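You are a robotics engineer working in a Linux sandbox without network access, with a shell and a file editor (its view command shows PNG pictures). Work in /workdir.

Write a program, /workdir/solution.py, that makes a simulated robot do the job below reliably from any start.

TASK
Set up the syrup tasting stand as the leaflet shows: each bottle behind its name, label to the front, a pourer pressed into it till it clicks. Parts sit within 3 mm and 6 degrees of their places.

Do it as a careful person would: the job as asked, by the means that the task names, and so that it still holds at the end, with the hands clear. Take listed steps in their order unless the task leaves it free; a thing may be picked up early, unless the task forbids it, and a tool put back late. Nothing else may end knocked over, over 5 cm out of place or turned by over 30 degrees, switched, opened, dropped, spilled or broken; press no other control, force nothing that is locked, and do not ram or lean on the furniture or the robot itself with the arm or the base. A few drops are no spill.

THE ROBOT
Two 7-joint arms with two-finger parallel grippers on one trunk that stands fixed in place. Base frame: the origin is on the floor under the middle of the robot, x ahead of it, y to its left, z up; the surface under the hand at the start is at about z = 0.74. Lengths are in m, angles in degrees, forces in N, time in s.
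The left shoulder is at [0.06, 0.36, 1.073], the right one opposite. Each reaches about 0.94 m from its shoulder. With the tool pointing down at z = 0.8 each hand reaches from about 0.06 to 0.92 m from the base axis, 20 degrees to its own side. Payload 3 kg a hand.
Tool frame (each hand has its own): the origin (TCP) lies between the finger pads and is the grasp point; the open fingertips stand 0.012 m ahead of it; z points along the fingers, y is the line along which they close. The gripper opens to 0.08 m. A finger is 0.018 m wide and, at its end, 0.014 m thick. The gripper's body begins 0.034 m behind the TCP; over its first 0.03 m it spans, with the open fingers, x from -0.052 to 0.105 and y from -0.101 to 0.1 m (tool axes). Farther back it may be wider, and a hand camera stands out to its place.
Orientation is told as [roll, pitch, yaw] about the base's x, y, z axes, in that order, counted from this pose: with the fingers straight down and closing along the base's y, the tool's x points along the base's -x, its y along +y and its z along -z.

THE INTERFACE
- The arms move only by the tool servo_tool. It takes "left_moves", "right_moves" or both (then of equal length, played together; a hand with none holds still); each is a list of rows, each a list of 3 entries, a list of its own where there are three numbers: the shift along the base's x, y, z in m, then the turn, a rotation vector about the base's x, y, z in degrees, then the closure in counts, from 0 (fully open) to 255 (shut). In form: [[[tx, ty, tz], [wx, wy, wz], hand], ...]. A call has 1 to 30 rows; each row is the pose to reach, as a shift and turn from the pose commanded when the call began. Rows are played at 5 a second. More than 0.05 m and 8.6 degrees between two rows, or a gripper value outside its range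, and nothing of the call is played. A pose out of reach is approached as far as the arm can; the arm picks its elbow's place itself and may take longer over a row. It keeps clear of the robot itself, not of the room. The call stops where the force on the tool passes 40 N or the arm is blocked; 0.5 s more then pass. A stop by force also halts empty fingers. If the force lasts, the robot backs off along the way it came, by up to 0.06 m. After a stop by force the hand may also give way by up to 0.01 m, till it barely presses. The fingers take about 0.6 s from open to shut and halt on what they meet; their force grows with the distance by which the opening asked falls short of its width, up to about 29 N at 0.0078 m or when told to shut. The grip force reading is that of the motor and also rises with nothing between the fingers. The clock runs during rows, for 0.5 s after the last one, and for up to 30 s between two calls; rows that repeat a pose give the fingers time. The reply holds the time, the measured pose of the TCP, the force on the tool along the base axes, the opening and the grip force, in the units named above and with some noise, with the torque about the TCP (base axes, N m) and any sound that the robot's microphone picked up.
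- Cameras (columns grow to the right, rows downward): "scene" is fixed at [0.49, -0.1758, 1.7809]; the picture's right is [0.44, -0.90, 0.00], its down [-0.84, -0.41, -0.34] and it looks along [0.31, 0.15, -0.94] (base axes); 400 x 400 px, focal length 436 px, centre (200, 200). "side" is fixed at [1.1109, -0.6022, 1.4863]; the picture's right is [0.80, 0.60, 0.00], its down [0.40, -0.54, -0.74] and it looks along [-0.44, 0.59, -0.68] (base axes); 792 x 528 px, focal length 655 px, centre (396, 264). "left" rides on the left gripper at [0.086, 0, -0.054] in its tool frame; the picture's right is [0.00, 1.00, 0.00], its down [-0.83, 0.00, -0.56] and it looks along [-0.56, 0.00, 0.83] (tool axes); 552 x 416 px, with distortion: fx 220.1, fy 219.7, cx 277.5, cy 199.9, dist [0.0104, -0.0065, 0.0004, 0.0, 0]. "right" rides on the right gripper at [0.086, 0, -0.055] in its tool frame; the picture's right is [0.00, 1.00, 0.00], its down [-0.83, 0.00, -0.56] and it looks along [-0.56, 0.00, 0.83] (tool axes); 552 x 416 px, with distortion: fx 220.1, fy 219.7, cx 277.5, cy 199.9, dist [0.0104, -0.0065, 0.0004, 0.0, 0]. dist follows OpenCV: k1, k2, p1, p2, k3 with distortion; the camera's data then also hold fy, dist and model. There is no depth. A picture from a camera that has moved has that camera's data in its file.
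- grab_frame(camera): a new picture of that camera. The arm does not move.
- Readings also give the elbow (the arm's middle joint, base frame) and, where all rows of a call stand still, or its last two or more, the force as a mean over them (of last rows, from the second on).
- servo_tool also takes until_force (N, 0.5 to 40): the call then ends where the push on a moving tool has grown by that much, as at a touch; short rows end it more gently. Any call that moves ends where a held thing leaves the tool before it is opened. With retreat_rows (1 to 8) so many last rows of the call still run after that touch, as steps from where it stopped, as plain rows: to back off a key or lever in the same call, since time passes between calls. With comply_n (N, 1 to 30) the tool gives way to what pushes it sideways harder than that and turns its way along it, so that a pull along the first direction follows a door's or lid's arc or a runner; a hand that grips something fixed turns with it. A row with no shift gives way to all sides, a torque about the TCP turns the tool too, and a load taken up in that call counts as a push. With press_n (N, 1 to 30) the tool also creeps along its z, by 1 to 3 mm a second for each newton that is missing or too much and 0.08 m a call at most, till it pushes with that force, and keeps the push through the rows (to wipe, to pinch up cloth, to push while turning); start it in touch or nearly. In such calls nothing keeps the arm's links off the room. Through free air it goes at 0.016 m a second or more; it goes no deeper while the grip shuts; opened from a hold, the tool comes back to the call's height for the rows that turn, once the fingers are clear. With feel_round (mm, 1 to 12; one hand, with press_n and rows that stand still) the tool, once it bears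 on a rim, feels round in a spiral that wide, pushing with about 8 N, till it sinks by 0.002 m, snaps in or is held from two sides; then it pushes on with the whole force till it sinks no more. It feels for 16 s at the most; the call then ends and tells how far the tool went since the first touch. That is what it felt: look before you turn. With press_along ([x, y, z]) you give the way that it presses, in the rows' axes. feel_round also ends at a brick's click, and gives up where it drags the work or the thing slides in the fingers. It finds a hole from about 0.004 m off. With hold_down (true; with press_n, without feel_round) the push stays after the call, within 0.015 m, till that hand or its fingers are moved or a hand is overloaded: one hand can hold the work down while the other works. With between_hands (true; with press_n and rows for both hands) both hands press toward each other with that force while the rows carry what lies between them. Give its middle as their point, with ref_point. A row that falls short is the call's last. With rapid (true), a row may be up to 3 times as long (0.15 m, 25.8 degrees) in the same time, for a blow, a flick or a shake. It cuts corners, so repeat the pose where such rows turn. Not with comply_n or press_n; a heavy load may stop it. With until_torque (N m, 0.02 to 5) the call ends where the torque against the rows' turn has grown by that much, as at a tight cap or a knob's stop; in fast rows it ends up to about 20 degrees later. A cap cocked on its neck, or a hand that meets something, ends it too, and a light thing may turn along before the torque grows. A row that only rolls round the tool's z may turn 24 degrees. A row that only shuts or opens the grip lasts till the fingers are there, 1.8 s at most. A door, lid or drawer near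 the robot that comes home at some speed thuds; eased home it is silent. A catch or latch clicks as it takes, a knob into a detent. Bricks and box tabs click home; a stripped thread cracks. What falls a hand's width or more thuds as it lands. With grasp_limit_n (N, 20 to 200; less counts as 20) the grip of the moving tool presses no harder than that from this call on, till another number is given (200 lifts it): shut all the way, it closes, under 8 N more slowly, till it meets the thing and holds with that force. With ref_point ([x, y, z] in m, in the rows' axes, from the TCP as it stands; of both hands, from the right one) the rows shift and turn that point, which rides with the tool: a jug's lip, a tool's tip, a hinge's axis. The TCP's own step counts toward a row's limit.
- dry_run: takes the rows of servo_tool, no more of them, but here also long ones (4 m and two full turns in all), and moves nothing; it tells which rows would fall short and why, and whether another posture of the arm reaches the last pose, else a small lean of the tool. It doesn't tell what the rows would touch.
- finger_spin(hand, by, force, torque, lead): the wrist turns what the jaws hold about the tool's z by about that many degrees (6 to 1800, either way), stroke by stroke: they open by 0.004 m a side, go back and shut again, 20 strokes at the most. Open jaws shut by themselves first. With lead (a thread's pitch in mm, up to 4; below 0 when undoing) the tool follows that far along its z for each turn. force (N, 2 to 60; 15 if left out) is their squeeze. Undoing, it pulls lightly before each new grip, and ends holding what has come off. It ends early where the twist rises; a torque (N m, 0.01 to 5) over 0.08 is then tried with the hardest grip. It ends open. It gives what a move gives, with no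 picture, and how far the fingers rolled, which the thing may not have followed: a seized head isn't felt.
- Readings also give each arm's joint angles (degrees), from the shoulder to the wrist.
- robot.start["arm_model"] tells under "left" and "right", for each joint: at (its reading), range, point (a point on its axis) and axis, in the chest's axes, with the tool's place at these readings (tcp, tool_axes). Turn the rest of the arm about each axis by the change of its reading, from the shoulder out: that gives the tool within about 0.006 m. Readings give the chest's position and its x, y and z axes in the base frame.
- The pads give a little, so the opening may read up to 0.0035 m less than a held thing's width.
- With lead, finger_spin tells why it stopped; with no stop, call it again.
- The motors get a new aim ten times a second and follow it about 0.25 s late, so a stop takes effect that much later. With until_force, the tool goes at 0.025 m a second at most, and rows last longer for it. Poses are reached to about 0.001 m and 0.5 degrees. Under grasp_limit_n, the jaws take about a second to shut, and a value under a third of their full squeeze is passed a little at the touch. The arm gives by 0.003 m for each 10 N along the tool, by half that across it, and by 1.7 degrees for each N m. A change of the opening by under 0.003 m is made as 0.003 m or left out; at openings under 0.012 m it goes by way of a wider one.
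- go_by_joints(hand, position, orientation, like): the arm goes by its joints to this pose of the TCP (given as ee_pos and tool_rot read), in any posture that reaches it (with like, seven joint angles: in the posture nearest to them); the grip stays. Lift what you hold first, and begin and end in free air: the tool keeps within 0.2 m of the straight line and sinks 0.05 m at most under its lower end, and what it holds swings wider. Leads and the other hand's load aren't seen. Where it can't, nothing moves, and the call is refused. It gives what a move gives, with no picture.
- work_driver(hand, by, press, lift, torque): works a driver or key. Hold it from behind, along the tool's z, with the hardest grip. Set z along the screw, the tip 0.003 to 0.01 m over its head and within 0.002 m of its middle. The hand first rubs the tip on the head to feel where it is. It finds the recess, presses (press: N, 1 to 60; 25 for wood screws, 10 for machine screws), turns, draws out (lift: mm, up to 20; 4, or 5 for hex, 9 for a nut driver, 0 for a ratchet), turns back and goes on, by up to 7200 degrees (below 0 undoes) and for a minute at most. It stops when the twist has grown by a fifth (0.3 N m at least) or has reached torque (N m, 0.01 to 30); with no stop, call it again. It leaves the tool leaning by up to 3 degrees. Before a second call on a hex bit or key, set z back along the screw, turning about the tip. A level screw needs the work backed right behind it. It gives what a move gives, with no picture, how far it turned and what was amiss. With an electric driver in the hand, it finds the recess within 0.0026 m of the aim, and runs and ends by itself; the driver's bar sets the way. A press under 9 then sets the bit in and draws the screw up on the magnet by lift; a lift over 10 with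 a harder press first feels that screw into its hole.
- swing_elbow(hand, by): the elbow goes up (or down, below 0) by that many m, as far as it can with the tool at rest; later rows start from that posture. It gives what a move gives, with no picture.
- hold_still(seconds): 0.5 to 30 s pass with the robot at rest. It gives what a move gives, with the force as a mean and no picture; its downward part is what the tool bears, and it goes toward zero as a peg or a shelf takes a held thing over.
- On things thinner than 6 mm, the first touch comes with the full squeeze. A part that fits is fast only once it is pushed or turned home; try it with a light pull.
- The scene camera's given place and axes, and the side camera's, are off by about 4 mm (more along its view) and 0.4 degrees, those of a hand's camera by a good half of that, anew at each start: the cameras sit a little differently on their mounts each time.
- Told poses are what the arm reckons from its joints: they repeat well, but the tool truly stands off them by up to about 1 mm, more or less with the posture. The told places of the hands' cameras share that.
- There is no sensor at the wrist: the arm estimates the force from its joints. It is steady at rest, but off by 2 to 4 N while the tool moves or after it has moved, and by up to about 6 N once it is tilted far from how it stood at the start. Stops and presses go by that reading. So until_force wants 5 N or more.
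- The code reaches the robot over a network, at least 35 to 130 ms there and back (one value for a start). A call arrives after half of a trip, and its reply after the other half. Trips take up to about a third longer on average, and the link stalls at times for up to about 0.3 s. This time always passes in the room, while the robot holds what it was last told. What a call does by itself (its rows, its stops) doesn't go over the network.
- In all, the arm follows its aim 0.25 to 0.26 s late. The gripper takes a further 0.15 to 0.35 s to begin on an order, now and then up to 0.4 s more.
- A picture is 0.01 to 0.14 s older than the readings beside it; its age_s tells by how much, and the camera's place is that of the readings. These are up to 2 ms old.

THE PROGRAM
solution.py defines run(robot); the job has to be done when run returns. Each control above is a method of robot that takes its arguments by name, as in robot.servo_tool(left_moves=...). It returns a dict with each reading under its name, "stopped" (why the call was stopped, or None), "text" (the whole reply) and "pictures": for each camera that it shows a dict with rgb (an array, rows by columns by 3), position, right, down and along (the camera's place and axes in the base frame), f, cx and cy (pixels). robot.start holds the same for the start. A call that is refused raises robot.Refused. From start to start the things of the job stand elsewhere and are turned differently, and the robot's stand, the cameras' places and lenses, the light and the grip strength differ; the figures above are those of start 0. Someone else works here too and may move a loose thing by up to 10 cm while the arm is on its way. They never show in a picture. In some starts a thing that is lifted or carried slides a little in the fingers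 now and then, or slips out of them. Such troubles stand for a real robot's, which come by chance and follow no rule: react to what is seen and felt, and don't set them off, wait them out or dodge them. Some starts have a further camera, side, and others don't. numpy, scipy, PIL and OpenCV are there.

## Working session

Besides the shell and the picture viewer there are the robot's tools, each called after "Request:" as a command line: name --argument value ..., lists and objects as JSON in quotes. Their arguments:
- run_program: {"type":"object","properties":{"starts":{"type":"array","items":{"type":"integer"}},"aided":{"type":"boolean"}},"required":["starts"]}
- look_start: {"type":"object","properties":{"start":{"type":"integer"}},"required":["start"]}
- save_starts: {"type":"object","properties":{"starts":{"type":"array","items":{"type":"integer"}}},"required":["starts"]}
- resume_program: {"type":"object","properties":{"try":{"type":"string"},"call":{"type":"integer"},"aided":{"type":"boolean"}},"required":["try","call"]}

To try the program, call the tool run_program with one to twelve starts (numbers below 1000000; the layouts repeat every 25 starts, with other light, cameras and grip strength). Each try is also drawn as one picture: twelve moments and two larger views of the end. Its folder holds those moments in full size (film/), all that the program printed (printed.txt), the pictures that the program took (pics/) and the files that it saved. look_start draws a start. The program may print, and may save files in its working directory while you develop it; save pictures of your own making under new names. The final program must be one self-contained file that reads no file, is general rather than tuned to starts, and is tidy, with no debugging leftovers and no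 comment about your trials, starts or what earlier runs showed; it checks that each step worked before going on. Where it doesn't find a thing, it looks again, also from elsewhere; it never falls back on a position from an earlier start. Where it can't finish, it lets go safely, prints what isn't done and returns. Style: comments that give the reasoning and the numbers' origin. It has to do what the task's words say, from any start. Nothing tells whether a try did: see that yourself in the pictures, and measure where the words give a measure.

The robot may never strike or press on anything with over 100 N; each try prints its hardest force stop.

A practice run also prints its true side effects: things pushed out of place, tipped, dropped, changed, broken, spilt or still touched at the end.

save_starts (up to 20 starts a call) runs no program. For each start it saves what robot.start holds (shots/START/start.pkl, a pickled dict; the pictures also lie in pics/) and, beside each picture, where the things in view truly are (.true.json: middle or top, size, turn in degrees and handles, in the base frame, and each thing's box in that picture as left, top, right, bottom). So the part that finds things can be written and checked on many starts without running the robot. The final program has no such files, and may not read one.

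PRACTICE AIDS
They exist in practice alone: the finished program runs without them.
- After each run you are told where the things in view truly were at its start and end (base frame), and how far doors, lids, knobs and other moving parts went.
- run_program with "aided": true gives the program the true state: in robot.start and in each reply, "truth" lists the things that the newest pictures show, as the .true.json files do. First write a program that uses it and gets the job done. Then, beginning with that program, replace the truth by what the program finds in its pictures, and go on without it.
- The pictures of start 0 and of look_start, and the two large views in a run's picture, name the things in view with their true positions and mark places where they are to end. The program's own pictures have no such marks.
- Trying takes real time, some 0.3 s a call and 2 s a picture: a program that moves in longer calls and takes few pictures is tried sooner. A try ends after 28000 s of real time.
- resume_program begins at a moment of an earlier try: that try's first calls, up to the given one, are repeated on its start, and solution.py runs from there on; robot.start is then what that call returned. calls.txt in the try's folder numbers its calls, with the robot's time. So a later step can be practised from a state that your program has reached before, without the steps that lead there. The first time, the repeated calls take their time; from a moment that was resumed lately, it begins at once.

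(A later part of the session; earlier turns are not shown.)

```bash
cd /workdir && cat src/50_hand.py
```

```text
# ---------------------------------------------------------------- the arms

TOOL_DOWN = np.diag([-1.0, 1.0, -1.0, 1.0])
# The hand cameras' places and axes in the tool frame, as the robot tells them.
MOUNTS = {'left': (85.5, 0, -54.3), 'right': (85.6, 0, -55.5)}
MOUNT_AXES = np.array([[0, -0.8268, -0.5625, 0], [1, 0, 0, 0], [0, -0.5625, 0.8268, 0], [0, 0, 0, 1]])
WIDE = 80.0
ABOVE_BOTTLES = TABLE + 115
STAND_OFF = ABOVE_BOTTLES + 12  # the TCP's least height for a first look at a thing to take
TOUCH = 7.0  # N; the force reading wanders by up to 4 N on the move


class Setback(Exception):
    """Something did not go as planned; looking again may put it right."""


def tool_pose(at, yaw=0.0, pitch=0.0, roll=0.0):
    """Fingers down, then leaning about the line of closing (pitch) or across it (roll), then turned."""
    return standing(*at, yaw) @ frame(turn=(roll, pitch, 0)) @ TOOL_DOWN


def way_up(tool):
    """The steepest way that slides the fingers along what is between them."""
    return square_to(tool[:3, 1], Z)


class Hand(Part):
    """One arm with its gripper and camera. What it carries is held by `jaws`, which take up any slide."""

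    def __init__(self, robot, name):
        super().__init__(name, None)
        self.robot, self.side = robot, 1 if name == 'left' else -1
        self.shoulder = 1000 * np.add(robot.start['arm_model'][name]['point'][0], robot.start['chest position'])
        self.camera, self.mount = Camera(3.0, 0.25), frame(MOUNTS[name]) @ MOUNT_AXES
        self.jaws, self.load, self.grasp = Part('jaws', None, np.eye(4), self), None, None
        self.park = tool_pose((530, 560 * self.side, 1050))
        self.clicked = False
        self._read(robot.start)
        self.aim, self.asked = self.pose, self.opening

    def _read(self, reply):
        roll, pitch, yaw = reply[f'{self.name}_tool_rot']
        self.put(standing(*1000 * np.array(reply[f'{self.name}_ee_pos']), yaw)
                 @ frame(turn=pitch * Y) @ frame(turn=roll * X) @ TOOL_DOWN)
        self.opening, self.push = 1000 * reply[f'{self.name}_grip_width'], reply[f'{self.name}_force'][2]
        self.elbow = 1000 * np.array(reply[f'{self.name}_elbow'])
        self.clicked |= any(line.startswith('heard') and ('snap' in line or 'click' in line)
                            for line in reply['text'].splitlines())

    def _arm(self, poses):
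        """Where the wrist lies, how the forearm points and the last joint's angle, with the elbow at its top.

        From the robot's arm model: the wrist is 207 behind the TCP and 88 to the side that the forearm
        comes from; the links are 327 and 393 long, and the forearm's axis is 12 steeper than its link."""
        axes = poses[:, :3, 2]
        flanges = poses[:, :3, 3] - 207 * axes
        forearms = (flanges - self.shoulder) * (1, 1, 0)
        for _ in range(5):
            wrists = flanges - 88 * square_to(axes, forearms)
            reach, length = unit(wrists - self.shoulder), norm(wrists - self.shoulder)[:, None]
            bend = np.arccos(np.clip((length ** 2 + 393 ** 2 - 327 ** 2) / (2 * 393 * length), -1, 1)) + np.radians(12)
            forearms = reach * np.cos(bend) - square_to(reach, Z) * np.sin(bend)
        x, y, _ = np.einsum('pi,pij->jp', forearms, poses[:, :3, :3])
        return wrists, forearms, wrap(self.side * np.degrees(np.arctan2(-y, -x)) + 45) - 45

    def strain(self, poses):
        """0 for an easy pose, toward 1 near the arm's limits, infinite beyond them."""
        poses = np.reshape(poses, (-1, 4, 4))
        (wrists, forearms, twists), axes = self._arm(poses), poses[:, :3, 2]
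        strain = np.max([
            (norm(wrists - self.shoulder) - 685) / 25,  # stretched out, the arm is 719 long
            (np.abs(twists + 45) - 130) / 17,  # the last joint spans -209 to 119, less what the elbow's swing takes
            (25 - angle(forearms, axes)) / 15,  # with the tool in line with the forearm, the wrist flips
            (angle(square_to(forearms, axes), square_to(forearms, -Z)) - 80) / 30], 0)  # the forearm's roll
        return np.where(strain > 1, np.inf, np.maximum(strain, 0))

    def effort(self, poses):
        """The cost of working at each of the poses, with room to rise from them."""
        lean = angle(poses[:, :3, 2], -Z)
        raised = poses.copy()
        raised[:, 2, 3] = np.maximum(poses[:, 2, 3] + 55, STAND_OFF)
        strain = np.maximum(self.strain(poses), self.strain(raised))
        return np.where(lean < 70, 0.5 * (lean / 20) ** 1.5 + 1.2 * strain, np.inf)

    def body(self, poses, opening):
        """The boxes of fingers, hand, wrist and forearm at each of the poses."""
        poses = np.reshape(poses, (-1, 4, 4))
        wrists, forearms, _ = self._arm(poses)

        def at_wrists(back, up):
            frames = poses.copy()
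            frames[:, :3] = np.stack([back, np.cross(up, back), up, wrists], 2)
            return frames

        return ((finger_boxes(opening) + HAND).at(poses)
                + WRIST.at(at_wrists(square_to(poses[:, :3, 2], -forearms), -poses[:, :3, 2]))
                + FOREARMS[self.name].at(at_wrists(-forearms, square_to(forearms, Z))))

    def coordinates(self, pose):
        """A pose as x, y, z, yaw, pitch and roll, with the yaw unwound to suit the last joint."""
        upright = pose @ TOOL_DOWN
        lean = unit(np.cross(upright[2, :3], Z)) * lean_of(upright)
        x, y, _ = pose[:3, 3] - self.shoulder
        roughly = np.degrees(np.arctan2(y, x)) + self.side * self._arm(pose[None])[2][0]
        yaw = roughly + wrap(yaw_of(upright @ frame(turn=-lean)) - roughly)
        return np.array([*pose[:3, 3], yaw, lean[1], lean[0]])

    @staticmethod
    def between(start, end, step, turn, ease=False):
        """Poses from one set of coordinates to another, at most a step and a turn apart."""
        count = int(np.ceil(max(norm(end[:3] - start[:3]) / step, np.abs(end[3:] - start[3:]).sum() / turn, 1)))
        # Half steps at both ends spare the load a jerk.
        shares = np.r_[(np.arange(count) + 0.5) / count, 1] if ease else (np.arange(count) + 1) / count
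        return [tool_pose(at[:3], *at[3:]) for at in start + shares[:, None] * (end - start)]

    def play(self, poses, **options):
        """Pass through the poses, five a second. False if the arm was stopped or fell short."""
        closure = int(np.clip(round(255 * (1 - self.asked / WIDE)), 0, 255))
        for first in range(0, len(poses), 22):
            chunk = poses[first:first + 22]
            rows = [[((pose - self.aim)[:3, 3] / 1000).tolist(), rotation_vector(pose @ inverse(self.aim)).tolist(),
                     closure] for pose in chunk]
            width, reply = self.opening, self.robot.servo_tool(**{f'{self.name}_moves': rows}, **options)
            self._read(reply)
            # A press holds the tool back by 3 mm for each 10 N; more than that is a shortfall.
            behind = norm((self.pose - chunk[-1])[:3, 3]) > 7 + 0.4 * abs(self.push)
            self.aim = self.pose if reply['stopped'] or behind else chunk[-1]
            if self.load and (self.opening < width - 2.5 or 'left the tool' in (reply['stopped'] or '')):
                # The arm runs on for about three rows before a slip stops it.
                row = norm((np.array(chunk) - self.pose)[:, :3, 3]).argmin()
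                self._slipped(chunk[max(row - 3, 0)])
            if reply['stopped'] or behind:
                return False
        return True

    def _slipped(self, tool):
        """The fingers have either shut on nothing, or caught the part at another place."""
        self._read(self.robot.hold_still(seconds=1))
        if self.opening > 1.5:
            raise Setback(f'the {self.load.name} slid through the fingers')
        dropped, self.load = self.load, None
        dropped.put(flat(tool @ inverse(self.pose) @ dropped.pose))
        dropped.lost = True
        raise Setback(f'the {dropped.name} slipped out of the fingers')

    def carry(self, part, pose):
        """Note that a part is in the fingers. The jaws' z points the way in which it would slide."""
        down, across = -way_up(self.pose), self.pose[:3, 1]
        jaws = self.pose.copy()
        jaws[:3, :3] = np.stack([np.cross(across, down), across, down], 1)
        self.jaws.put(jaws, self)
        part.put(pose, self.jaws)
        self.load = part

    @property
    def parked(self):
        return norm((self.pose - self.park)[:3, 3]) < 10

    @property
    def carried(self):
        """The boxes of the load in the tool frame."""
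        return self.load.boxes.at(inverse(self.pose)) if self.load else Boxes()

    def go(self, pose, step=40.0, turn=7.5, **options):
        """Go straight to a pose and settle there."""
        poses = self.between(self.coordinates(self.aim), self.coordinates(pose), step, turn, ease=True)
        return self.play(poses + poses[-1:], **options)

    def press(self, force, **options):
        """Push straight down with a force for two seconds, then take the load off again."""
        self.play([self.aim] * 10, press_n=force, press_along=[0, 0, -1], **options)
        self.ease_off()

    def ease_off(self):
        """Take the spring out of the arm, which gives 0.3 mm for each newton."""
        for _ in range(3):
            self.aim = self.pose
            if self.push > 3:
                self.play([shifted(self.aim, 0.3 * (self.push - 1) * Z)] * 2)

    def raise_elbow(self):
        """The elbow wanders sideways as the hand turns; the model of the forearm has it at the top."""
        sideways = unit(np.cross(Z, self._arm(self.pose[None])[0][0] - self.shoulder))
        for _ in range(3):
            if abs((self.elbow - self.shoulder) @ sideways) > 70:
                self._read(self.robot.swing_elbow(hand=self.name, by=0.2))
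                self.aim = self.pose

    def grip(self, opening):
        self.asked = opening
        self.play([self.aim])

    def look(self):
        """A picture from the hand's camera, which also tells the tool's pose at that moment."""
        picture = self.robot.grab_frame(camera=self.name)['pictures'][self.name]
        view = View(picture, self.camera)
        self.aim = self.local = view.told @ inverse(self.mount)
        view.hide((finger_boxes(self.opening) + BODY_EDGE).grown(1.5).at(self.pose))
        return view

    def calibrate(self, view):
        """The open pads stand at known places in their own camera's picture, which ties the camera to the TCP."""
        pads = Part('pads', pads_shape(), view.told @ inverse(self.mount))
        fit([view.unhidden()], [pads], {pads: (0.1, 0.1, 0.1, 0.05, 0.05, 0.05)}, [self.camera], (4, 3, 2, 2))
```

```bash
cd /workdir && sed -n 1,290p src/60_plan.py
```

```text
# ---------------------------------------------------------------- planning


class Grasp:
    """A way to hold a part: the tool's pose in the part's frame, the opening before and after, and a cost."""

    def __init__(self, hold, opening, width, cost=0.0, stiff=True, tip=np.eye(4), flush=False):
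        self.hold, self.opening, self.width, self.cost = hold, opening, width, cost
        self.stiff = stiff  # other grasps only serve to set a part down on the bare table
        self.tip = tip  # how the closing fingers tip the part over first
        self.flush = flush  # the fingertips have to go right down to what the part lies on


def dip(pitch):
    """How much lower than before a fingertip's corner comes when the tool leans."""
    return 9 * abs(np.sin(np.radians(pitch))) + 12 * (np.cos(np.radians(pitch)) - 1)


def grasps_from_above(name):
    """Leaning the tool about the line of closing adds reach and leaves the part upright."""
    slight, around, product = range(-20, 21, 10), range(0, 360, 30), itertools.product
    if name.endswith('bottle'):
        # The flat sides give a stiff hold. The neck suits any yaw, but the bottle can swing in it.
        return ([Grasp(tool_pose(69 * Z, yaw, pitch), 52, 38.5) for yaw, pitch in product(SQUARE, slight)]
                + [Grasp(tool_pose(95 * Z, yaw, pitch), 34, 20.8, 3, False) for yaw, pitch in product(around, slight)])
    if name == 'pourer':
        # By the spout, the fingertips stand on the collar and press it home.
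        return ([Grasp(tool_pose((41.5 + dip(pitch)) * Z, yaw, pitch), 16, 6)
                 for yaw, pitch in product((90, 270), slight)]
                + [Grasp(tool_pose(30 * Z, yaw), 33, 20.5, 2.5) for yaw in around])
    if name == 'post':
        return [Grasp(tool_pose(z * Z, yaw, pitch), 32, 17.5, (z - 152) / 50)
                for z, yaw, pitch in product((152, 163), SQUARE, range(-30, 31, 10))]
    if name == 'drip grid':
        # Leaning across the line of closing grips it askew, which is still good enough to bring it nearer.
        holds = list(product(range(-60, 61, 30), (0, 180), slight))
        return ([Grasp(tool_pose((x, 0, 20 + dip(pitch)), yaw, pitch), 42, 29.4, (x / 45) ** 2)
                 for x, yaw, pitch in holds]
                + [Grasp(tool_pose((x, 0, 21 + dip(pitch)), yaw, pitch, roll), 39, 30.5, 1.1 + (x / 45) ** 2, False)
                   for (x, yaw, pitch), roll in product(holds, (-11, 11))])
    if name == 'sign':
        # For more reach the sign is leant toward the robot, rest and all, about the rest's front edge.
        return [Grasp(tool_pose((x, 0, 42), yaw), 30 + 1.5 * lean, 3.5, (lean / 20) ** 1.5 + (x / 40) ** 2,
                      tip=frame((0, -22, -5), lean * X) @ frame((0, 22, 5)))
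                for x, yaw, lean in product((-40, 0, 40), (0, 180), (0, 6, 12, 17, 22))]
    # The base is slid by a rib between two pockets, an end wall, or the wall behind a pocket.
    walls = ([(x, 6, 90, 27, 15, 0) for x in (-84, -28, 28, 84)] + [(x, 6, 90, 40, 27.4, 0) for x in (-146, 146)]
             + [(x, 47, 0, 54, 41.5, 1.5) for x in POCKETS])
    return [Grasp(tool_pose((x, y, 28 + dip(pitch)), yaw + flip, pitch), opening, width, cost + (x / 110) ** 2)
            for (x, y, yaw, opening, width, cost), flip, pitch in product(walls, (0, 180), slight)]


def grasps_from_aside(name):
    """For a part that has fallen over. Held at about 45 degrees, it can be stood up in one turn."""
    around, across_y, across_x = range(0, 360, 15), (0, 180), (90, 270)
    # Where it can be held: a pose on its axis, the width, the yaws, how far the TCP stays off the axis, and a cost.
    places = {
        'bottle': [(frame(62 * Z), 38.5, SQUARE, (4, 10, 16, 22), 0), (frame(38 * Z), 38.5, SQUARE, (4, 10, 16, 22), 0.5),
                   (frame(90 * Z), 20.8, around[::2], (2, 6), 3)],
        'pourer': [(frame(17 * Z), 20.5, around, (1.5, 4.5, 6.5), 0), (frame(38 * Z), 6, around[::2], (2, 5), 2),
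                   (frame((0, -3, 31), 90 * Y), 61, across_x, (2, 6), 2)],
        'post': [(frame((87.5 + z) * Z), 17.5, SQUARE, (3, 6, 9, 12), abs(z) / 30) for z in (0, -30, 30, -70, 70)],
        'grid': [(frame((x, 0, 8), 90 * Y), *side, abs(x) / 60) for x in (0, -50, 50, -100, 100)
                 for side in ((29.4, across_y, (7, 10, 13)), (16, across_x, (6, 12, 18)))],
        'sign': [(frame((x, 0, 30), 90 * Y), *side, abs(x) / 60) for x in (-40, 40, -80, 80, -120, 120)
                 for side in ((3.5, across_y, (12, 24)), (60, across_x, (12.5,)))]}
    grasps = []
    for place, width, yaws, offsets, cost in places.get(name.split()[-1], ()):
        # Where something is in the way, the fingers reach less deep or open less wide.
        for yaw, pitch, side, (rank, offset), spare in itertools.product(
                yaws, (30, 45, 65, 90, 115, 135), (-1, 1), enumerate(offsets), (18, 10)):
            hold = place @ standing(0, 0, 0, yaw) @ tool_pose(side * offset * X, 0, side * pitch)
            grasps.append(Grasp(hold, width + spare, width, cost + 0.2 * rank ** 2 + 0.6 * (spare < 18), False,
                                flush=name == 'sign' and width == 60))
    return grasps


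class Seat:
    """A place for one of some parts, `depth` down in its holder; `turns` are the yaws at which it is right."""

    def __init__(self, name, parts, holder, local, depth, turns=(0,)):
        self.name, self.parts, self.holder = name, parts, holder
        self.local, self.depth, self.turns = local, depth, turns

    def pose(self, turn=0):
        return (self.holder.pose if self.holder else np.eye(4)) @ self.local @ standing(0, 0, 0, turn)

    @property
    def part(self):
        return next((part for part in self.parts if part.seat is self), None)


Move = collections.namedtuple('Move', 'cost hand part grasp seat turn')
AWKWARD = 3.0  # the cost from which a move is worth a detour
HOVER = 22.0  # clearance above a part before taking it, and of a carried part above its seat


class Planner:
    """Chooses grasps and ways that the arms can reach and that touch nothing."""

    def __init__(self, scene, hands):
        self.scene, self.hands = scene, hands
        names, base = {part.name for part in (scene.base, *scene.kit)}, scene.base
        self.from_above = {name: grasps_from_above(name) for name in names}
        self.from_aside = {name: grasps_from_aside(name) for name in names}
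        self.random = np.random.default_rng(0)
        # Parts that cannot stand by themselves go back into their holders when they have to be put down.
        self.homes = {part: Seat(f'the {part.name} in its holder', [], part.holder, part.local,
                                 part.holder.shape.boxes.limits()[1, 2] - part.local[2, 3], (0, 180))
                      for part in scene.kit if part.holder}
        # The leaflet's steps, in their order.
        self.steps = [
            [Seat('the drip grid in its trough', [scene.grid], base, standing(0, -43.5, 21), 5, (0, 180))],
            [Seat(f'the {bottle.name} in its pocket', [bottle], base, standing(x, 6, 13), 13)
             for bottle, x in zip(scene.bottles, POCKETS)],
            [Seat(f'a pourer in the {bottle.name}', scene.pourers, bottle, standing(0, 0, 83.5), 14.5)
             for bottle in scene.bottles],
            [Seat(f'the {side} post in its socket', scene.posts, base, standing(x, 50, 6), 20, (0, 180))
             for side, x in zip(('left', 'right'), SOCKETS)],
            [Seat('the sign in the posts', [scene.sign], base, standing(0, 50, 153), 28, (0, 180))]]

    def open_seats(self):
        """The empty seats of the first step that has any."""
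        return next((seats for step in self.steps if (seats := [seat for seat in step if not seat.part])), [])

    def other(self, hand):
        return self.hands[hand is self.hands[0]]

    def carrier(self, part):
        return next((hand for hand in self.hands if part.within(hand)), None)

    def above(self, part, pose, tool):
        """The tool backed off from a part in that pose till its fingertips are well clear of it."""
        up = -tool[:3, 2] if self.carrier(part) else way_up(tool)
        return shifted(tool, (((part.shape.boxes.at(pose).corners() - tool[:3, 3]) @ up).max() + 12 + HOVER) * up)

    def pick_poses(self, part, grasp):
        """The tool at the grasp, and backed off from it."""
        low = part.pose @ grasp.tip @ grasp.hold
        return low, self.above(part, part.pose @ grasp.tip, low)

    def clearance(self, hand, grasp, low, high, own, others):
        """The room, up to 8, that the open hand has on its way down. The `own` boxes need only be missed."""
        body = hand.body([low + share * (high - low) for share in (0, 0.25, 0.5, 1)], grasp.opening)
        gap = body.gap(others, 8.0)
        return gap if gap < 2 or body.gap(own, 1.0) > 0.5 else 0.0

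    def ways_to_hold(self, part):
        """Hands and grasps for a part; for one that is carried, those that it is held with."""
        if hand := self.carrier(part):
            return {hand: [Grasp(inverse(part.pose) @ hand.pose, min(hand.opening + 12, WIDE), hand.opening,
                                 stiff=hand.grasp.stiff)]}
        odd = self.from_aside[part.name] if part in self.scene.astray() else []
        return dict.fromkeys(self.hands, self.from_above[part.name] + odd)

    def ways_to_take(self, part):
        """Those of the ways to hold a part that there is reach and room for where it is."""
        others, ways = self.scene.obstacles(part) + TABLE_TOP, self.ways_to_hold(part)
        for hand, grasps in ways.items():
            if not part.within(hand):
                efforts = hand.effort(part.pose @ [grasp.tip @ grasp.hold for grasp in grasps])
                ways[hand] = [grasp for grasp, effort in zip(grasps, efforts) if np.isfinite(effort)
                              and self.clearance(hand, grasp, *self.pick_poses(part, grasp), part.boxes, others) >= 2]
        return {hand: grasps for hand, grasps in ways.items() if grasps}

    def best_move(self, part, seat, ways=None):
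        """The cheapest way to bring a part to a seat, or None."""
        options, held = [], self.carrier(part)
        for (hand, grasps), turn in itertools.product((ways or self.ways_to_hold(part)).items(), seat.turns):
            holds, tips = np.array([grasp.hold for grasp in grasps]), np.array([grasp.tip for grasp in grasps])
            efforts = hand.effort(seat.pose(turn) @ holds) + (0 if held else hand.effort(part.pose @ tips @ holds))
            options += [Move(grasp.cost + effort + turn / 600, hand, part, grasp, seat, turn)
                        for grasp, effort in zip(grasps, efforts)
                        if np.isfinite(effort) and (grasp.stiff or not seat.holder)]
        # The part itself, and the surface that it stands in, may come nearer than other things.
        best, near = None, seat.holder.boxes if seat.holder else Boxes()
        others = self.scene.obstacles(part, exactly=seat.holder) + TABLE_TOP
        for move in sorted(options, key=lambda move: move.cost):
            if best and move.cost >= best.cost:
                break
            hand, grasp, target = move.hand, move.grasp, seat.pose(move.turn)
            low = target @ grasp.hold
            gap = self.clearance(hand, grasp, low, shifted(low, (seat.depth + HOVER) * Z),
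                                 near + (Boxes() if held else part.shape.boxes.at(target)), others)
            if gap >= 2 and not held:
                gap = min(gap, self.clearance(hand, grasp, *self.pick_poses(part, grasp), near + part.boxes, others))
            cost = move.cost + 1.5 * ramp(gap, 6, 2)
            if gap >= 2 and (not best or cost < best.cost):
                best = move._replace(cost=cost)
        return best

    def can_take(self, part):
        return self.best_move(part, Seat('where it is', [], None, part.pose, 0)) is not None

    def next_move(self, seats):
        """An easy move for one of the seats, or else the least hard. Far seats first: they need most room."""
        best = None
        for seat in sorted(seats, key=lambda seat: -seat.pose()[0, 3]):
            for part in (part for part in seat.parts if part.known and not part.seat):
                move = self.best_move(part, seat)
                if move and move.cost < 1.2:
                    return move
                if move and (not best or move.cost < best.cost):
                    best = move
        return best

    @contextlib.contextmanager
    def imagining(self):
        """Whatever is changed in the scene meanwhile is put back."""
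        saved = [dict(vars(part)) for part in self.scene.parts]
        try:
            yield
        finally:
            for part, state in zip(self.scene.parts, saved):
                vars(part).update(state)

    def set_aside(self, part, keep_free=Boxes(), rest=np.eye(4), onward=None):
        """A move to a free spot on the table, where the part is to rest in the given pose at any yaw.

        If it is to go on from there, `onward` gives the move for that, or None."""
        scene, rated, ways = self.scene, [], self.ways_to_take(part)
        spots = np.array(list(itertools.product(np.arange(scene.front_edge + 40, 820, 20), range(-560, 561, 20))))
        others = scene.obstacles(part) + scene.hazards() + keep_free
        low, high = part.shape.boxes.at(rest).limits()
        footprint = [(x, y, 0) for x, y in itertools.product(*np.linspace(low[:2], high[:2], 5).T)]
        for yaw in range(0, 360, 45):
            turned = standing(0, 0, TABLE, yaw)
            points = spots[:, None] + apply(turned, footprint)[:, :2]
            room = np.minimum(others.room(points), scene.beyond_edge().room(points) + 10).min(1)
            costs = (norm(spots - part.pose[:2, 3]) / 300 + np.abs(spots[:, 0] - 640) / 200 + 2 * ramp(room, 60, 30)
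                     + self.random.uniform(0, 0.2, len(spots)))
            rated += [(costs[k], shifted(turned @ rest, (*spots[k], 0))) for k in np.nonzero(room > 30)[0]]
        rated.sort(key=lambda entry: entry[0])

        def moves():
            # The best spots are much alike, so the search spreads out ever faster.
            for rank in np.unique(np.geomspace(1, len(rated), 160).astype(int)):
                cost, pose = rated[rank - 1]
                if move := self.best_move(part, Seat('a free spot', [], None, pose, 0), ways):
                    with self.imagining():
                        part.put(pose)
                        then = onward() if onward else move._replace(cost=0)
                    if then:
                        yield move._replace(cost=cost + move.cost + then.cost)

        return min(itertools.islice(moves(), 20 if ways and rated else 0), key=lambda move: move.cost, default=None)

    def detour(self, part, seat):
        """A move that sets a part down where it is easier to take to its seat."""
        def onward():
            move = self.best_move(part, seat)
            return move if move and move.cost < AWKWARD else None

        return self.set_aside(part, onward=onward)

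    def put_right(self, part, ways=None):
        """A move that brings a fallen or carried part to an open seat, or None."""
        moves = [self.best_move(part, seat, ways) for seat in self.open_seats() if part in seat.parts]
        return min(filter(None, moves), key=lambda move: move.cost, default=None)

    def put_away(self, part):
        """A move that gets a fallen or carried part upright in a safe place, or None."""
        return self.best_move(part, self.homes[part]) if part in self.homes else self.set_aside(part)

    def lay_aside(self, part):
        """A move that lays a part on the open table, where it can be taken in other ways."""
        return self.set_aside(part, part.boxes.grown(30), part.shape.lying(part.pose))

    def takers(self, part, giver):
        """The grasps with which the other hand could take a part from the giver and go on, with their costs."""
        taker, rated = self.other(giver), []
        with self.imagining():
            part.put(part.pose, giver)
            for grasp in (grasp for grasp in self.from_above[part.name] if grasp.stiff and grasp.tip[2, 2] == 1):
                if part not in self.homes:
                    rated.append((grasp.cost + lean_of(grasp.hold @ TOOL_DOWN) / 20, grasp))
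                elif move := self.put_right(part, {taker: [grasp]}):
                    rated.append((move.cost, grasp))
                elif move := self.best_move(part, self.homes[part], {taker: [grasp]}):
                    rated.append((move.cost + AWKWARD, grasp))
        return rated

    def meeting(self, part):
        """How to pass a part from hand to hand: the giver's move into the air and the taker's grasp, or None."""
        scene, pairs = self.scene, []
        for giver, grasps in self.ways_to_take(part).items():
            costs = [grasp.cost for grasp in grasps] + giver.effort(part.pose @ [grasp.hold for grasp in grasps])
            pairs += [(min(costs[k], 20) + cost, giver, grasps[k], taken)
                      for cost, taken in self.takers(part, giver) for k in np.argsort(costs)[:150]]
```

```bash
cd /workdir && sed -n 291,560p src/60_plan.py
```

```text
        # Low over the bare table and well inside its edge, a part comes to least harm if it slips.
        spots = np.array(list(itertools.product(scene.front_edge + np.arange(60, 260, 60), range(-300, 301, 100),
                                                TABLE + np.arange(150, 340, 60))))
        others = scene.obstacles(part) + TABLE_TOP
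        risks = ((spots[:, 2] - TABLE) / 150 + norm(spots - part.pose[:3, 3]) / 400
                 + ramp(scene.obstacles(part).room(spots[:, :2]), 120, 20) + ramp(spots[:, 0] - scene.front_edge, 160, 40))
        turns = [tool_pose((0, 0, 0), *angles) @ TOOL_DOWN
                 for angles in itertools.product((-30, 0, 30), (-20, 0), (-12, 0, 12))]
        places = (np.array([frame(spot) for spot in spots])[:, None] @ turns).reshape(-1, 4, 4)

        def plans():
            for cost, giver, held, taken in sorted(pairs, key=lambda pair: pair[0]):
                taker, holds = self.other(giver), (held.hold, taken.hold)
                # Each hand comes or goes along its fingers.
                ways = [[hold @ frame(-back * Z) for back in (0, 10, 30, 60)] for hold in holds]
                gap = min((finger_boxes(held.opening) + HAND).at(ways[0]).gap(
                    (finger_boxes(taken.opening) + HAND).at(ways[1]), 8), HAND.at(holds[0]).gap(HAND.at(holds[1])) / 3)
                if gap < 2 or angle(held.hold[:3, 2], taken.hold[:3, 2]) > 115:
                    continue
                # The two tools lean alike, each away from its own arm.
                up = -unit(held.hold[:3, 2] + taken.hold[:3, 2])
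                left = square_to(up, giver.side * (apply(held.hold, -150 * Z) - apply(taken.hold, -150 * Z)))
                level = np.eye(4)
                level[:3, :3] = np.cross(left, up), left, up
                poses = places @ level @ frame(-(held.hold + taken.hold)[:3, 3] / 2)
                costs = np.repeat(risks, len(turns)) + giver.effort(poses @ holds[0]) + taker.effort(poses @ holds[1])
                for k in (k for k in np.argsort(costs)[:300] if np.isfinite(costs[k])):
                    bodies = [hand.body(poses[k] @ way[::3], WIDE) for hand, way in zip((giver, taker), ways)]
                    if (bodies[0] + bodies[1] + part.shape.boxes.at(poses[k])).gap(others) >= 30:
                        yield Move(cost + costs[k] + 2 * ramp(gap, 6, 2), giver, part, held,
                                   Seat('the air', [], None, poses[k], 0), 0), taken
                        break

        return min(itertools.islice(plans(), 30), key=lambda plan: plan[0].cost, default=None)

    def make_room(self, part):
        """A move that takes away one of the things that keep the fingers from a part, or None."""
        scene, moves = self.scene, {}
        with self.imagining():
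            for other in sorted(scene.kit, key=lambda other: other.boxes.gap(part.boxes, 120)):
                if other is part or len(scene.members(other)) > 1 or other.boxes.gap(part.boxes, 120) == 120:
                    continue
                # What is due anyway goes to its seat. Only a bottle or the grid can wait on the table.
                if other not in self.homes:
                    moves[other] = self.set_aside(other, part.boxes.grown(100))
                elif not other.seat and other not in scene.unread:
                    moves[other] = self.put_right(other)
            # The nearest things are thought away till there is room; the last of them has to go.
            for other in filter(moves.get, moves):
                other.lost = True
                if self.ways_to_take(part):
                    return moves[other]
        return None

    def drag(self, part):
        """How shut fingertips can drag a part to where it can be taken: the hand, its pose and the shift; or None."""
        scene, bulk = self.scene, part.shape.boxes.halves.prod(1).argmax()
        others, pose, half = scene.obstacles(part), part.boxes.poses[bulk], part.boxes.halves[bulk]
        tools = [(abs(share) + pitch / 60, tool_pose(
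            apply(pose, share * (half - half.min()) * (half == half.max())) + (half.min() + 12 + dip(pitch)) * Z, yaw, pitch))
            for share, yaw, pitch in itertools.product((0, -0.5, 0.5, -0.9, 0.9), range(0, 360, 20), (0, 25, 45))]
        costs, tools = np.array([cost for cost, _ in tools]), np.array([tool for _, tool in tools])
        middle, lying = part.boxes.limits().mean(0), part.shape.lying(part.pose)
        lying = standing(*middle[:2], TABLE, yaw_of(part.pose @ inverse(lying))) @ lying
        sinks = (middle - part.shape.boxes.at(lying).limits().mean(0))[2] * Z
        for length, heading in itertools.product((50, 90, 140, 200), self.random.permutation(range(0, 360, 20))):
            shift = apply(standing(0, 0, 0, heading), length * X)
            shifts, end = np.array([frame(share * shift) for share in np.linspace(0, 1, 9)]), shifted(lying, shift)
            boxes = part.shape.boxes.at(end)
            if (boxes.gap(others + scene.beyond_edge()) < 12
                    or part.boxes.at(shifts).gap(others) < min(part.boxes.gap(others), 0) - 2):
                continue
            with self.imagining():
                part.put(end)
                if sum(map(len, self.ways_to_take(part).values())) < 4:
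                    continue
            options = [(cost, hand, tool) for hand in self.hands for cost, tool in zip(
                costs + hand.effort(tools) + hand.effort(frame(shift) @ tools), tools) if np.isfinite(cost)]
            for _, hand, tool in sorted(options, key=lambda option: option[0]):
                way = [*shifts @ tool, shifted(tool, shift - sinks), shifted(tool, 25 * Z)]
                if hand.body(way, 0).gap(others) >= 2 and hand.body(shifted(tool, 50 * Z), WIDE).gap(others) >= 8:
                    return hand, tool, shift
        return None

    def rehearse(self, limit=np.inf):
        """The cost of the rest of the job. A seat out of reach counts the more, the sooner it is due."""
        cost, loose = 0.0, self.scene.loose()
        with self.imagining():
            while cost < limit and (seats := self.open_seats()):
                move = self.next_move(seats)
                if not move:
                    seat = seats[0]
                    part = next(part for part in seat.parts if not part.seat)
                    # A part that can be taken at all can be set aside and taken anew.
                    spare = part.lost or part in loose and self.can_take(part)
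                    part.put(seat.pose())
                    move = spare and self.best_move(part, seat)
                    cost += 2.5 if move else 30 if cost else 100
                if move:
                    part, seat, cost = move.part, move.seat, cost + move.cost
                part.put(seat.pose(), seat.holder, seat)
        return cost

    def slides(self):
        """A lattice of base poses (x, y, yaw), the effort of sliding there, and each one's predecessor."""
        scene, here = self.scene, self.scene.base.pose
        axes = [at + step * np.arange(min(0, (low - at) // step), max(0, (high - at) // step) + 1)
                for at, step, low, high in ((here[0, 3], 12, scene.front_edge + 70, 930), (here[1, 3], 12, -270, 200),
                                            (wrap(yaw_of(here) + 90) - 90, 6, -200, 20))]
        lattice = np.stack(np.meshgrid(*axes, indexing='ij'), -1)
        footprint = np.array(list(itertools.product(np.linspace(-160, 160, 13), np.linspace(-68, 68, 6), [0])))
        spots = lattice[..., None, :2] + [apply(standing(0, 0, 0, yaw), footprint)[:, :2] for yaw in axes[2]]
        # Fixed things have to be passed; loose ones can be set aside first. A corner may overhang a little.
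        fixed = np.minimum(scene.obstacles(scene.base, *scene.loose()).room(spots),
                           scene.beyond_edge().at(frame(-40 * X)).room(spots)).min(-1)
        loose = together(part.boxes for part in scene.loose()).room(spots).min(-1)
        toll = 1 + (22 / np.maximum(fixed, 0.5)) ** 3 + 4 * ramp(loose, 25, 10)
        index, links = np.arange(toll.size).reshape(toll.shape), []
        for step in itertools.product((-1, 0, 1), repeat=3):
            ends = [index[tuple(slice(max(0, k * sign), size + min(0, k * sign)) for k, size in zip(step, toll.shape))]
                    for sign in (-1, 1)]
            links.append(np.reshape([12 * norm(np.array(step)) * toll.ravel()[ends[1]], *ends], (3, -1)))
        weights, *ends = np.hstack(links)
        start = norm(lattice - (*here[:2, 3], wrap(yaw_of(here) + 90) - 90)).argmin()
        graph = coo_matrix((weights, np.array(ends, int)), (toll.size, toll.size))
        return lattice.reshape(-1, 3), *dijkstra(graph, indices=start, return_predecessors=True)

    def base_way(self):
        """Poses through which to slide the base so that the rest of the job is easier, and what is in their way."""
        scene, base = self.scene, self.scene.base
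        places, efforts, previous = self.slides()
        xs, ys, yaws = places.T
        cos, sin = np.cos(np.radians(yaws)), np.sin(np.radians(yaws))
        # At the end the base has to lie wholly on the table.
        costs = 2 + efforts / 400 + np.maximum(scene.front_edge + 8 + 160 * np.abs(cos) + 68 * np.abs(sin) - xs, 0)
        # For a first ranking, both arms should reach every pocket with the tool upright.
        ranks = costs + sum((np.maximum(np.hypot(xs + cos * x - hand.shoulder[0], ys + sin * x - hand.shoulder[1])
                                        - 775, 0) / 60) ** 1.5 for x in POCKETS for hand in self.hands)
        best, takeable = (self.rehearse(), None), set(filter(self.can_take, scene.loose()))
        for _ in range(25):
            goal = ranks.argmin()
            ranks[norm(places - places[goal]) < 25] = np.inf
            nodes = [goal]
            while previous[nodes[0]] >= 0:
                nodes.insert(0, previous[nodes[0]])
            way = [standing(x, y, TABLE, yaw) for x, y, yaw in places[nodes]]
            swept = base.shape.boxes.at(way)
            blockers = [part for part in scene.loose()
                        if swept.gap(part.boxes) < min(12, base.boxes.gap(part.boxes) - 1)]
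            if len(way) < 2 or swept.gap(scene.obstacles(base, *scene.loose())) < 2 or not takeable >= {*blockers}:
                continue
            with self.imagining():
                for part in blockers:
                    part.lost = True
                if sum(len(leg) for _, _, leg in self.handles(way)) == len(way) - 1:
                    base.put(way[-1])
                    cost = costs[goal] + self.rehearse(best[0] - costs[goal])
                    best = min(best, (cost, (way, blockers)), key=lambda entry: entry[0])
        return best[1]

    def handles(self, way):
        """Split the base's way into legs, each with the hand and grasp that get furthest along it."""
        base = self.scene.base
        others, poses, legs = self.scene.obstacles(base), np.array(way), []
        load = together(part.boxes for part in self.scene.members(base) if part is not base).at(inverse(base.pose))
        while len(poses) > 1 and len(legs) < 3:
            options = []
            for hand, grasp in itertools.product(self.hands, self.from_above[base.name]):
                efforts = np.maximum.accumulate(hand.effort(poses @ grasp.hold))
                options += [(grasp.cost + 1.6 * efforts[end] + 4 * (end < len(poses) - 1) - 6 * end / len(poses),
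                             end, hand, grasp) for end in range(len(poses) - 1, 0, -3) if np.isfinite(efforts[end])]
            for _, end, hand, grasp in sorted(options, key=lambda option: option[0])[:80]:
                tools = poses[:end + 1] @ grasp.hold
                if hand.body(grasp.hold, grasp.opening).gap(load) >= 3 and hand.body(
                        [*tools, shifted(tools[0], 40 * Z)], grasp.opening).gap(others) >= 8:
                    break
            else:
                break
            legs.append((hand, grasp, poses[1:end + 1]))
            poses = poses[end:]
        return legs

    def in_the_way(self, hand):
        """The boxes of the other hand, unless it stands aside."""
        other = self.other(hand)
        return Boxes() if other.parked else other.body(other.pose, other.opening)

    def route(self, hand, goal, margin):
        """The shortest of many tried ways that keeps the margin, as tool poses; None if none does."""
        start, carried = hand.aim, hand.carried
        obstacles = self.scene.obstacles(hand) + self.scene.hazards() + self.in_the_way(hand) + TABLE_TOP

        def room(poses):
            return (hand.body(poses, hand.opening if hand.load else WIDE) + carried.at(poses)).gap(obstacles, margin)

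        a, b = hand.coordinates(start), hand.coordinates(goal)
        at_ends = room([start]), room([goal])
        if at_ends[1] < 2:
            return None
        ways = [[a, b]]
        for top in max(a[2], b[2]) + np.arange(0, 260, 20):
            ways.append([a, np.r_[a[:2], top, a[3:]], np.r_[b[:2], top, b[3:]], b])
        # A leaning hand comes and goes best along its fingers.
        for out, back in itertools.product((0, 60, 120), (0, 60, 120, 200)):
            ways.append([a, a - np.r_[out * start[:3, 2], 0, 0, 0], b - np.r_[back * goal[:3, 2], 0, 0, 0], b])
        for count in (1, 2) * 150:
            vias = a + np.sort(self.random.uniform(-0.2, 1.2, (count, 6)).clip(0, 1), 0) * (b - a)
            vias[:, :2] += self.random.normal(0, 45, (count, 2))
            vias[:, 3] += self.random.normal(0, 15, count)
            vias[:, 2] += self.random.uniform(0, 200)
            ways.append([a, *vias, b])
        hanging = carried.corners()[..., 2].max(initial=12)

        def length(way):
            # Someone may move a bottle at any time, so ways that pass above their height are preferred.
            legs, heights = np.diff(way, axis=0), np.array(way)[:, 2] - hanging
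            low = ramp(np.minimum(heights[1:], heights[:-1]), ABOVE_BOTTLES, ABOVE_BOTTLES - 15)
            return norm(legs[:, :3]).sum() + np.abs(legs[:, 3]).sum() + 30 * len(way) + 3 * low @ norm(legs[:, :2])

        for way in sorted(ways, key=length):
            poses = np.array([pose for leg in itertools.pairwise(way) for pose in hand.between(*leg, 12, 5)])
            reached = np.isfinite(hand.strain(poses))
            # Next to its ends and straight above them, a way cannot be asked to have more room than they have.
            near = [(norm(offsets) < 40) | (norm(offsets[:, :2]) < 1)
                    for offsets in (poses[:, :3, 3] - end[:3, 3] for end in (start, goal))]
            wanted = np.minimum(*(np.where(close, least, margin) for close, least in zip(near, at_ends)))
            if reached[reached.argmax():].all() and all(
                    room(poses[wanted == least]) >= least - 0.5 for least in np.unique(wanted)):
                return [tool_pose(at[:3], *at[3:]) for at in way[1:]]
        return None

    def vantages(self, points, normal, hands, earlier=(), gap=None):
        """Hands and tool poses from which the points would show well, facing `normal`, the best first.

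        To look through a gap, the eye stays in the y-z plane of the `gap`'s pose."""
        middle, rated = np.mean(points, 0), []
        obstacles = self.scene.obstacles(*hands) + TABLE_TOP + together(
            hand.body(hand.pose, hand.opening) for hand in self.hands if hand.load and hand not in hands)
        # What the points lie in does not hide them.
        hides = ~obstacles.cut(middle, middle[None] + 0.01)[0]
        about, yaws, pitches = ((frame(middle), range(0, 360, 20), (0, 20)) if gap is None else
                                (frame(middle - gap[:3, 3]) @ gap, (90, 270), range(-10, 41, 10)))
        for hand, yaw, pitch, height, slant in itertools.product(
                hands, yaws, pitches, (140, 190, 250, 320) if gap is None else (70, 110, 150), (15, 28, 40)):
            eye = apply(about @ standing(0, 0, height, yaw), -height * np.tan(np.radians(slant + pitch)) * X)
            pose = about @ tool_pose((0, 0, 0), yaw, -pitch)
            pose[:3, 3] += eye - apply(pose, hand.mount[:3, 3])
            if not hand.strain(pose)[0] < 0.7 or angle(pose[:3, 2], -Z) > 70 or eye[2] < middle[2] + 25:
                continue
            x, y, z = apply(inverse(pose @ hand.mount), points).T
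            # The part of the picture that the fingers leave free.
            shown = (np.abs(x) < 1.1 * z) & (y < 0.22 * z) & (y > -0.8 * z) & ~(obstacles.cut(eye, points) & hides).any(1)
            facing = unit(eye - middle) @ normal if gap is None else abs(unit(eye - middle) @ normal)
            novelty = min([ramp(norm(eye - other), 0, 200) for other in earlier], default=1)
            score = shown.mean() ** 2 * novelty * min(facing, 0.65) / (norm(eye - middle) + 200)
            rated.append((score, hand, pose))
        obstacles += self.scene.hazards()
        for score, hand, pose in sorted(rated, key=lambda entry: -entry[0]):
            if score > 0 and (hand.body(pose, WIDE) + hand.carried.at(pose)).gap(obstacles) >= 20:
                yield hand, pose
```

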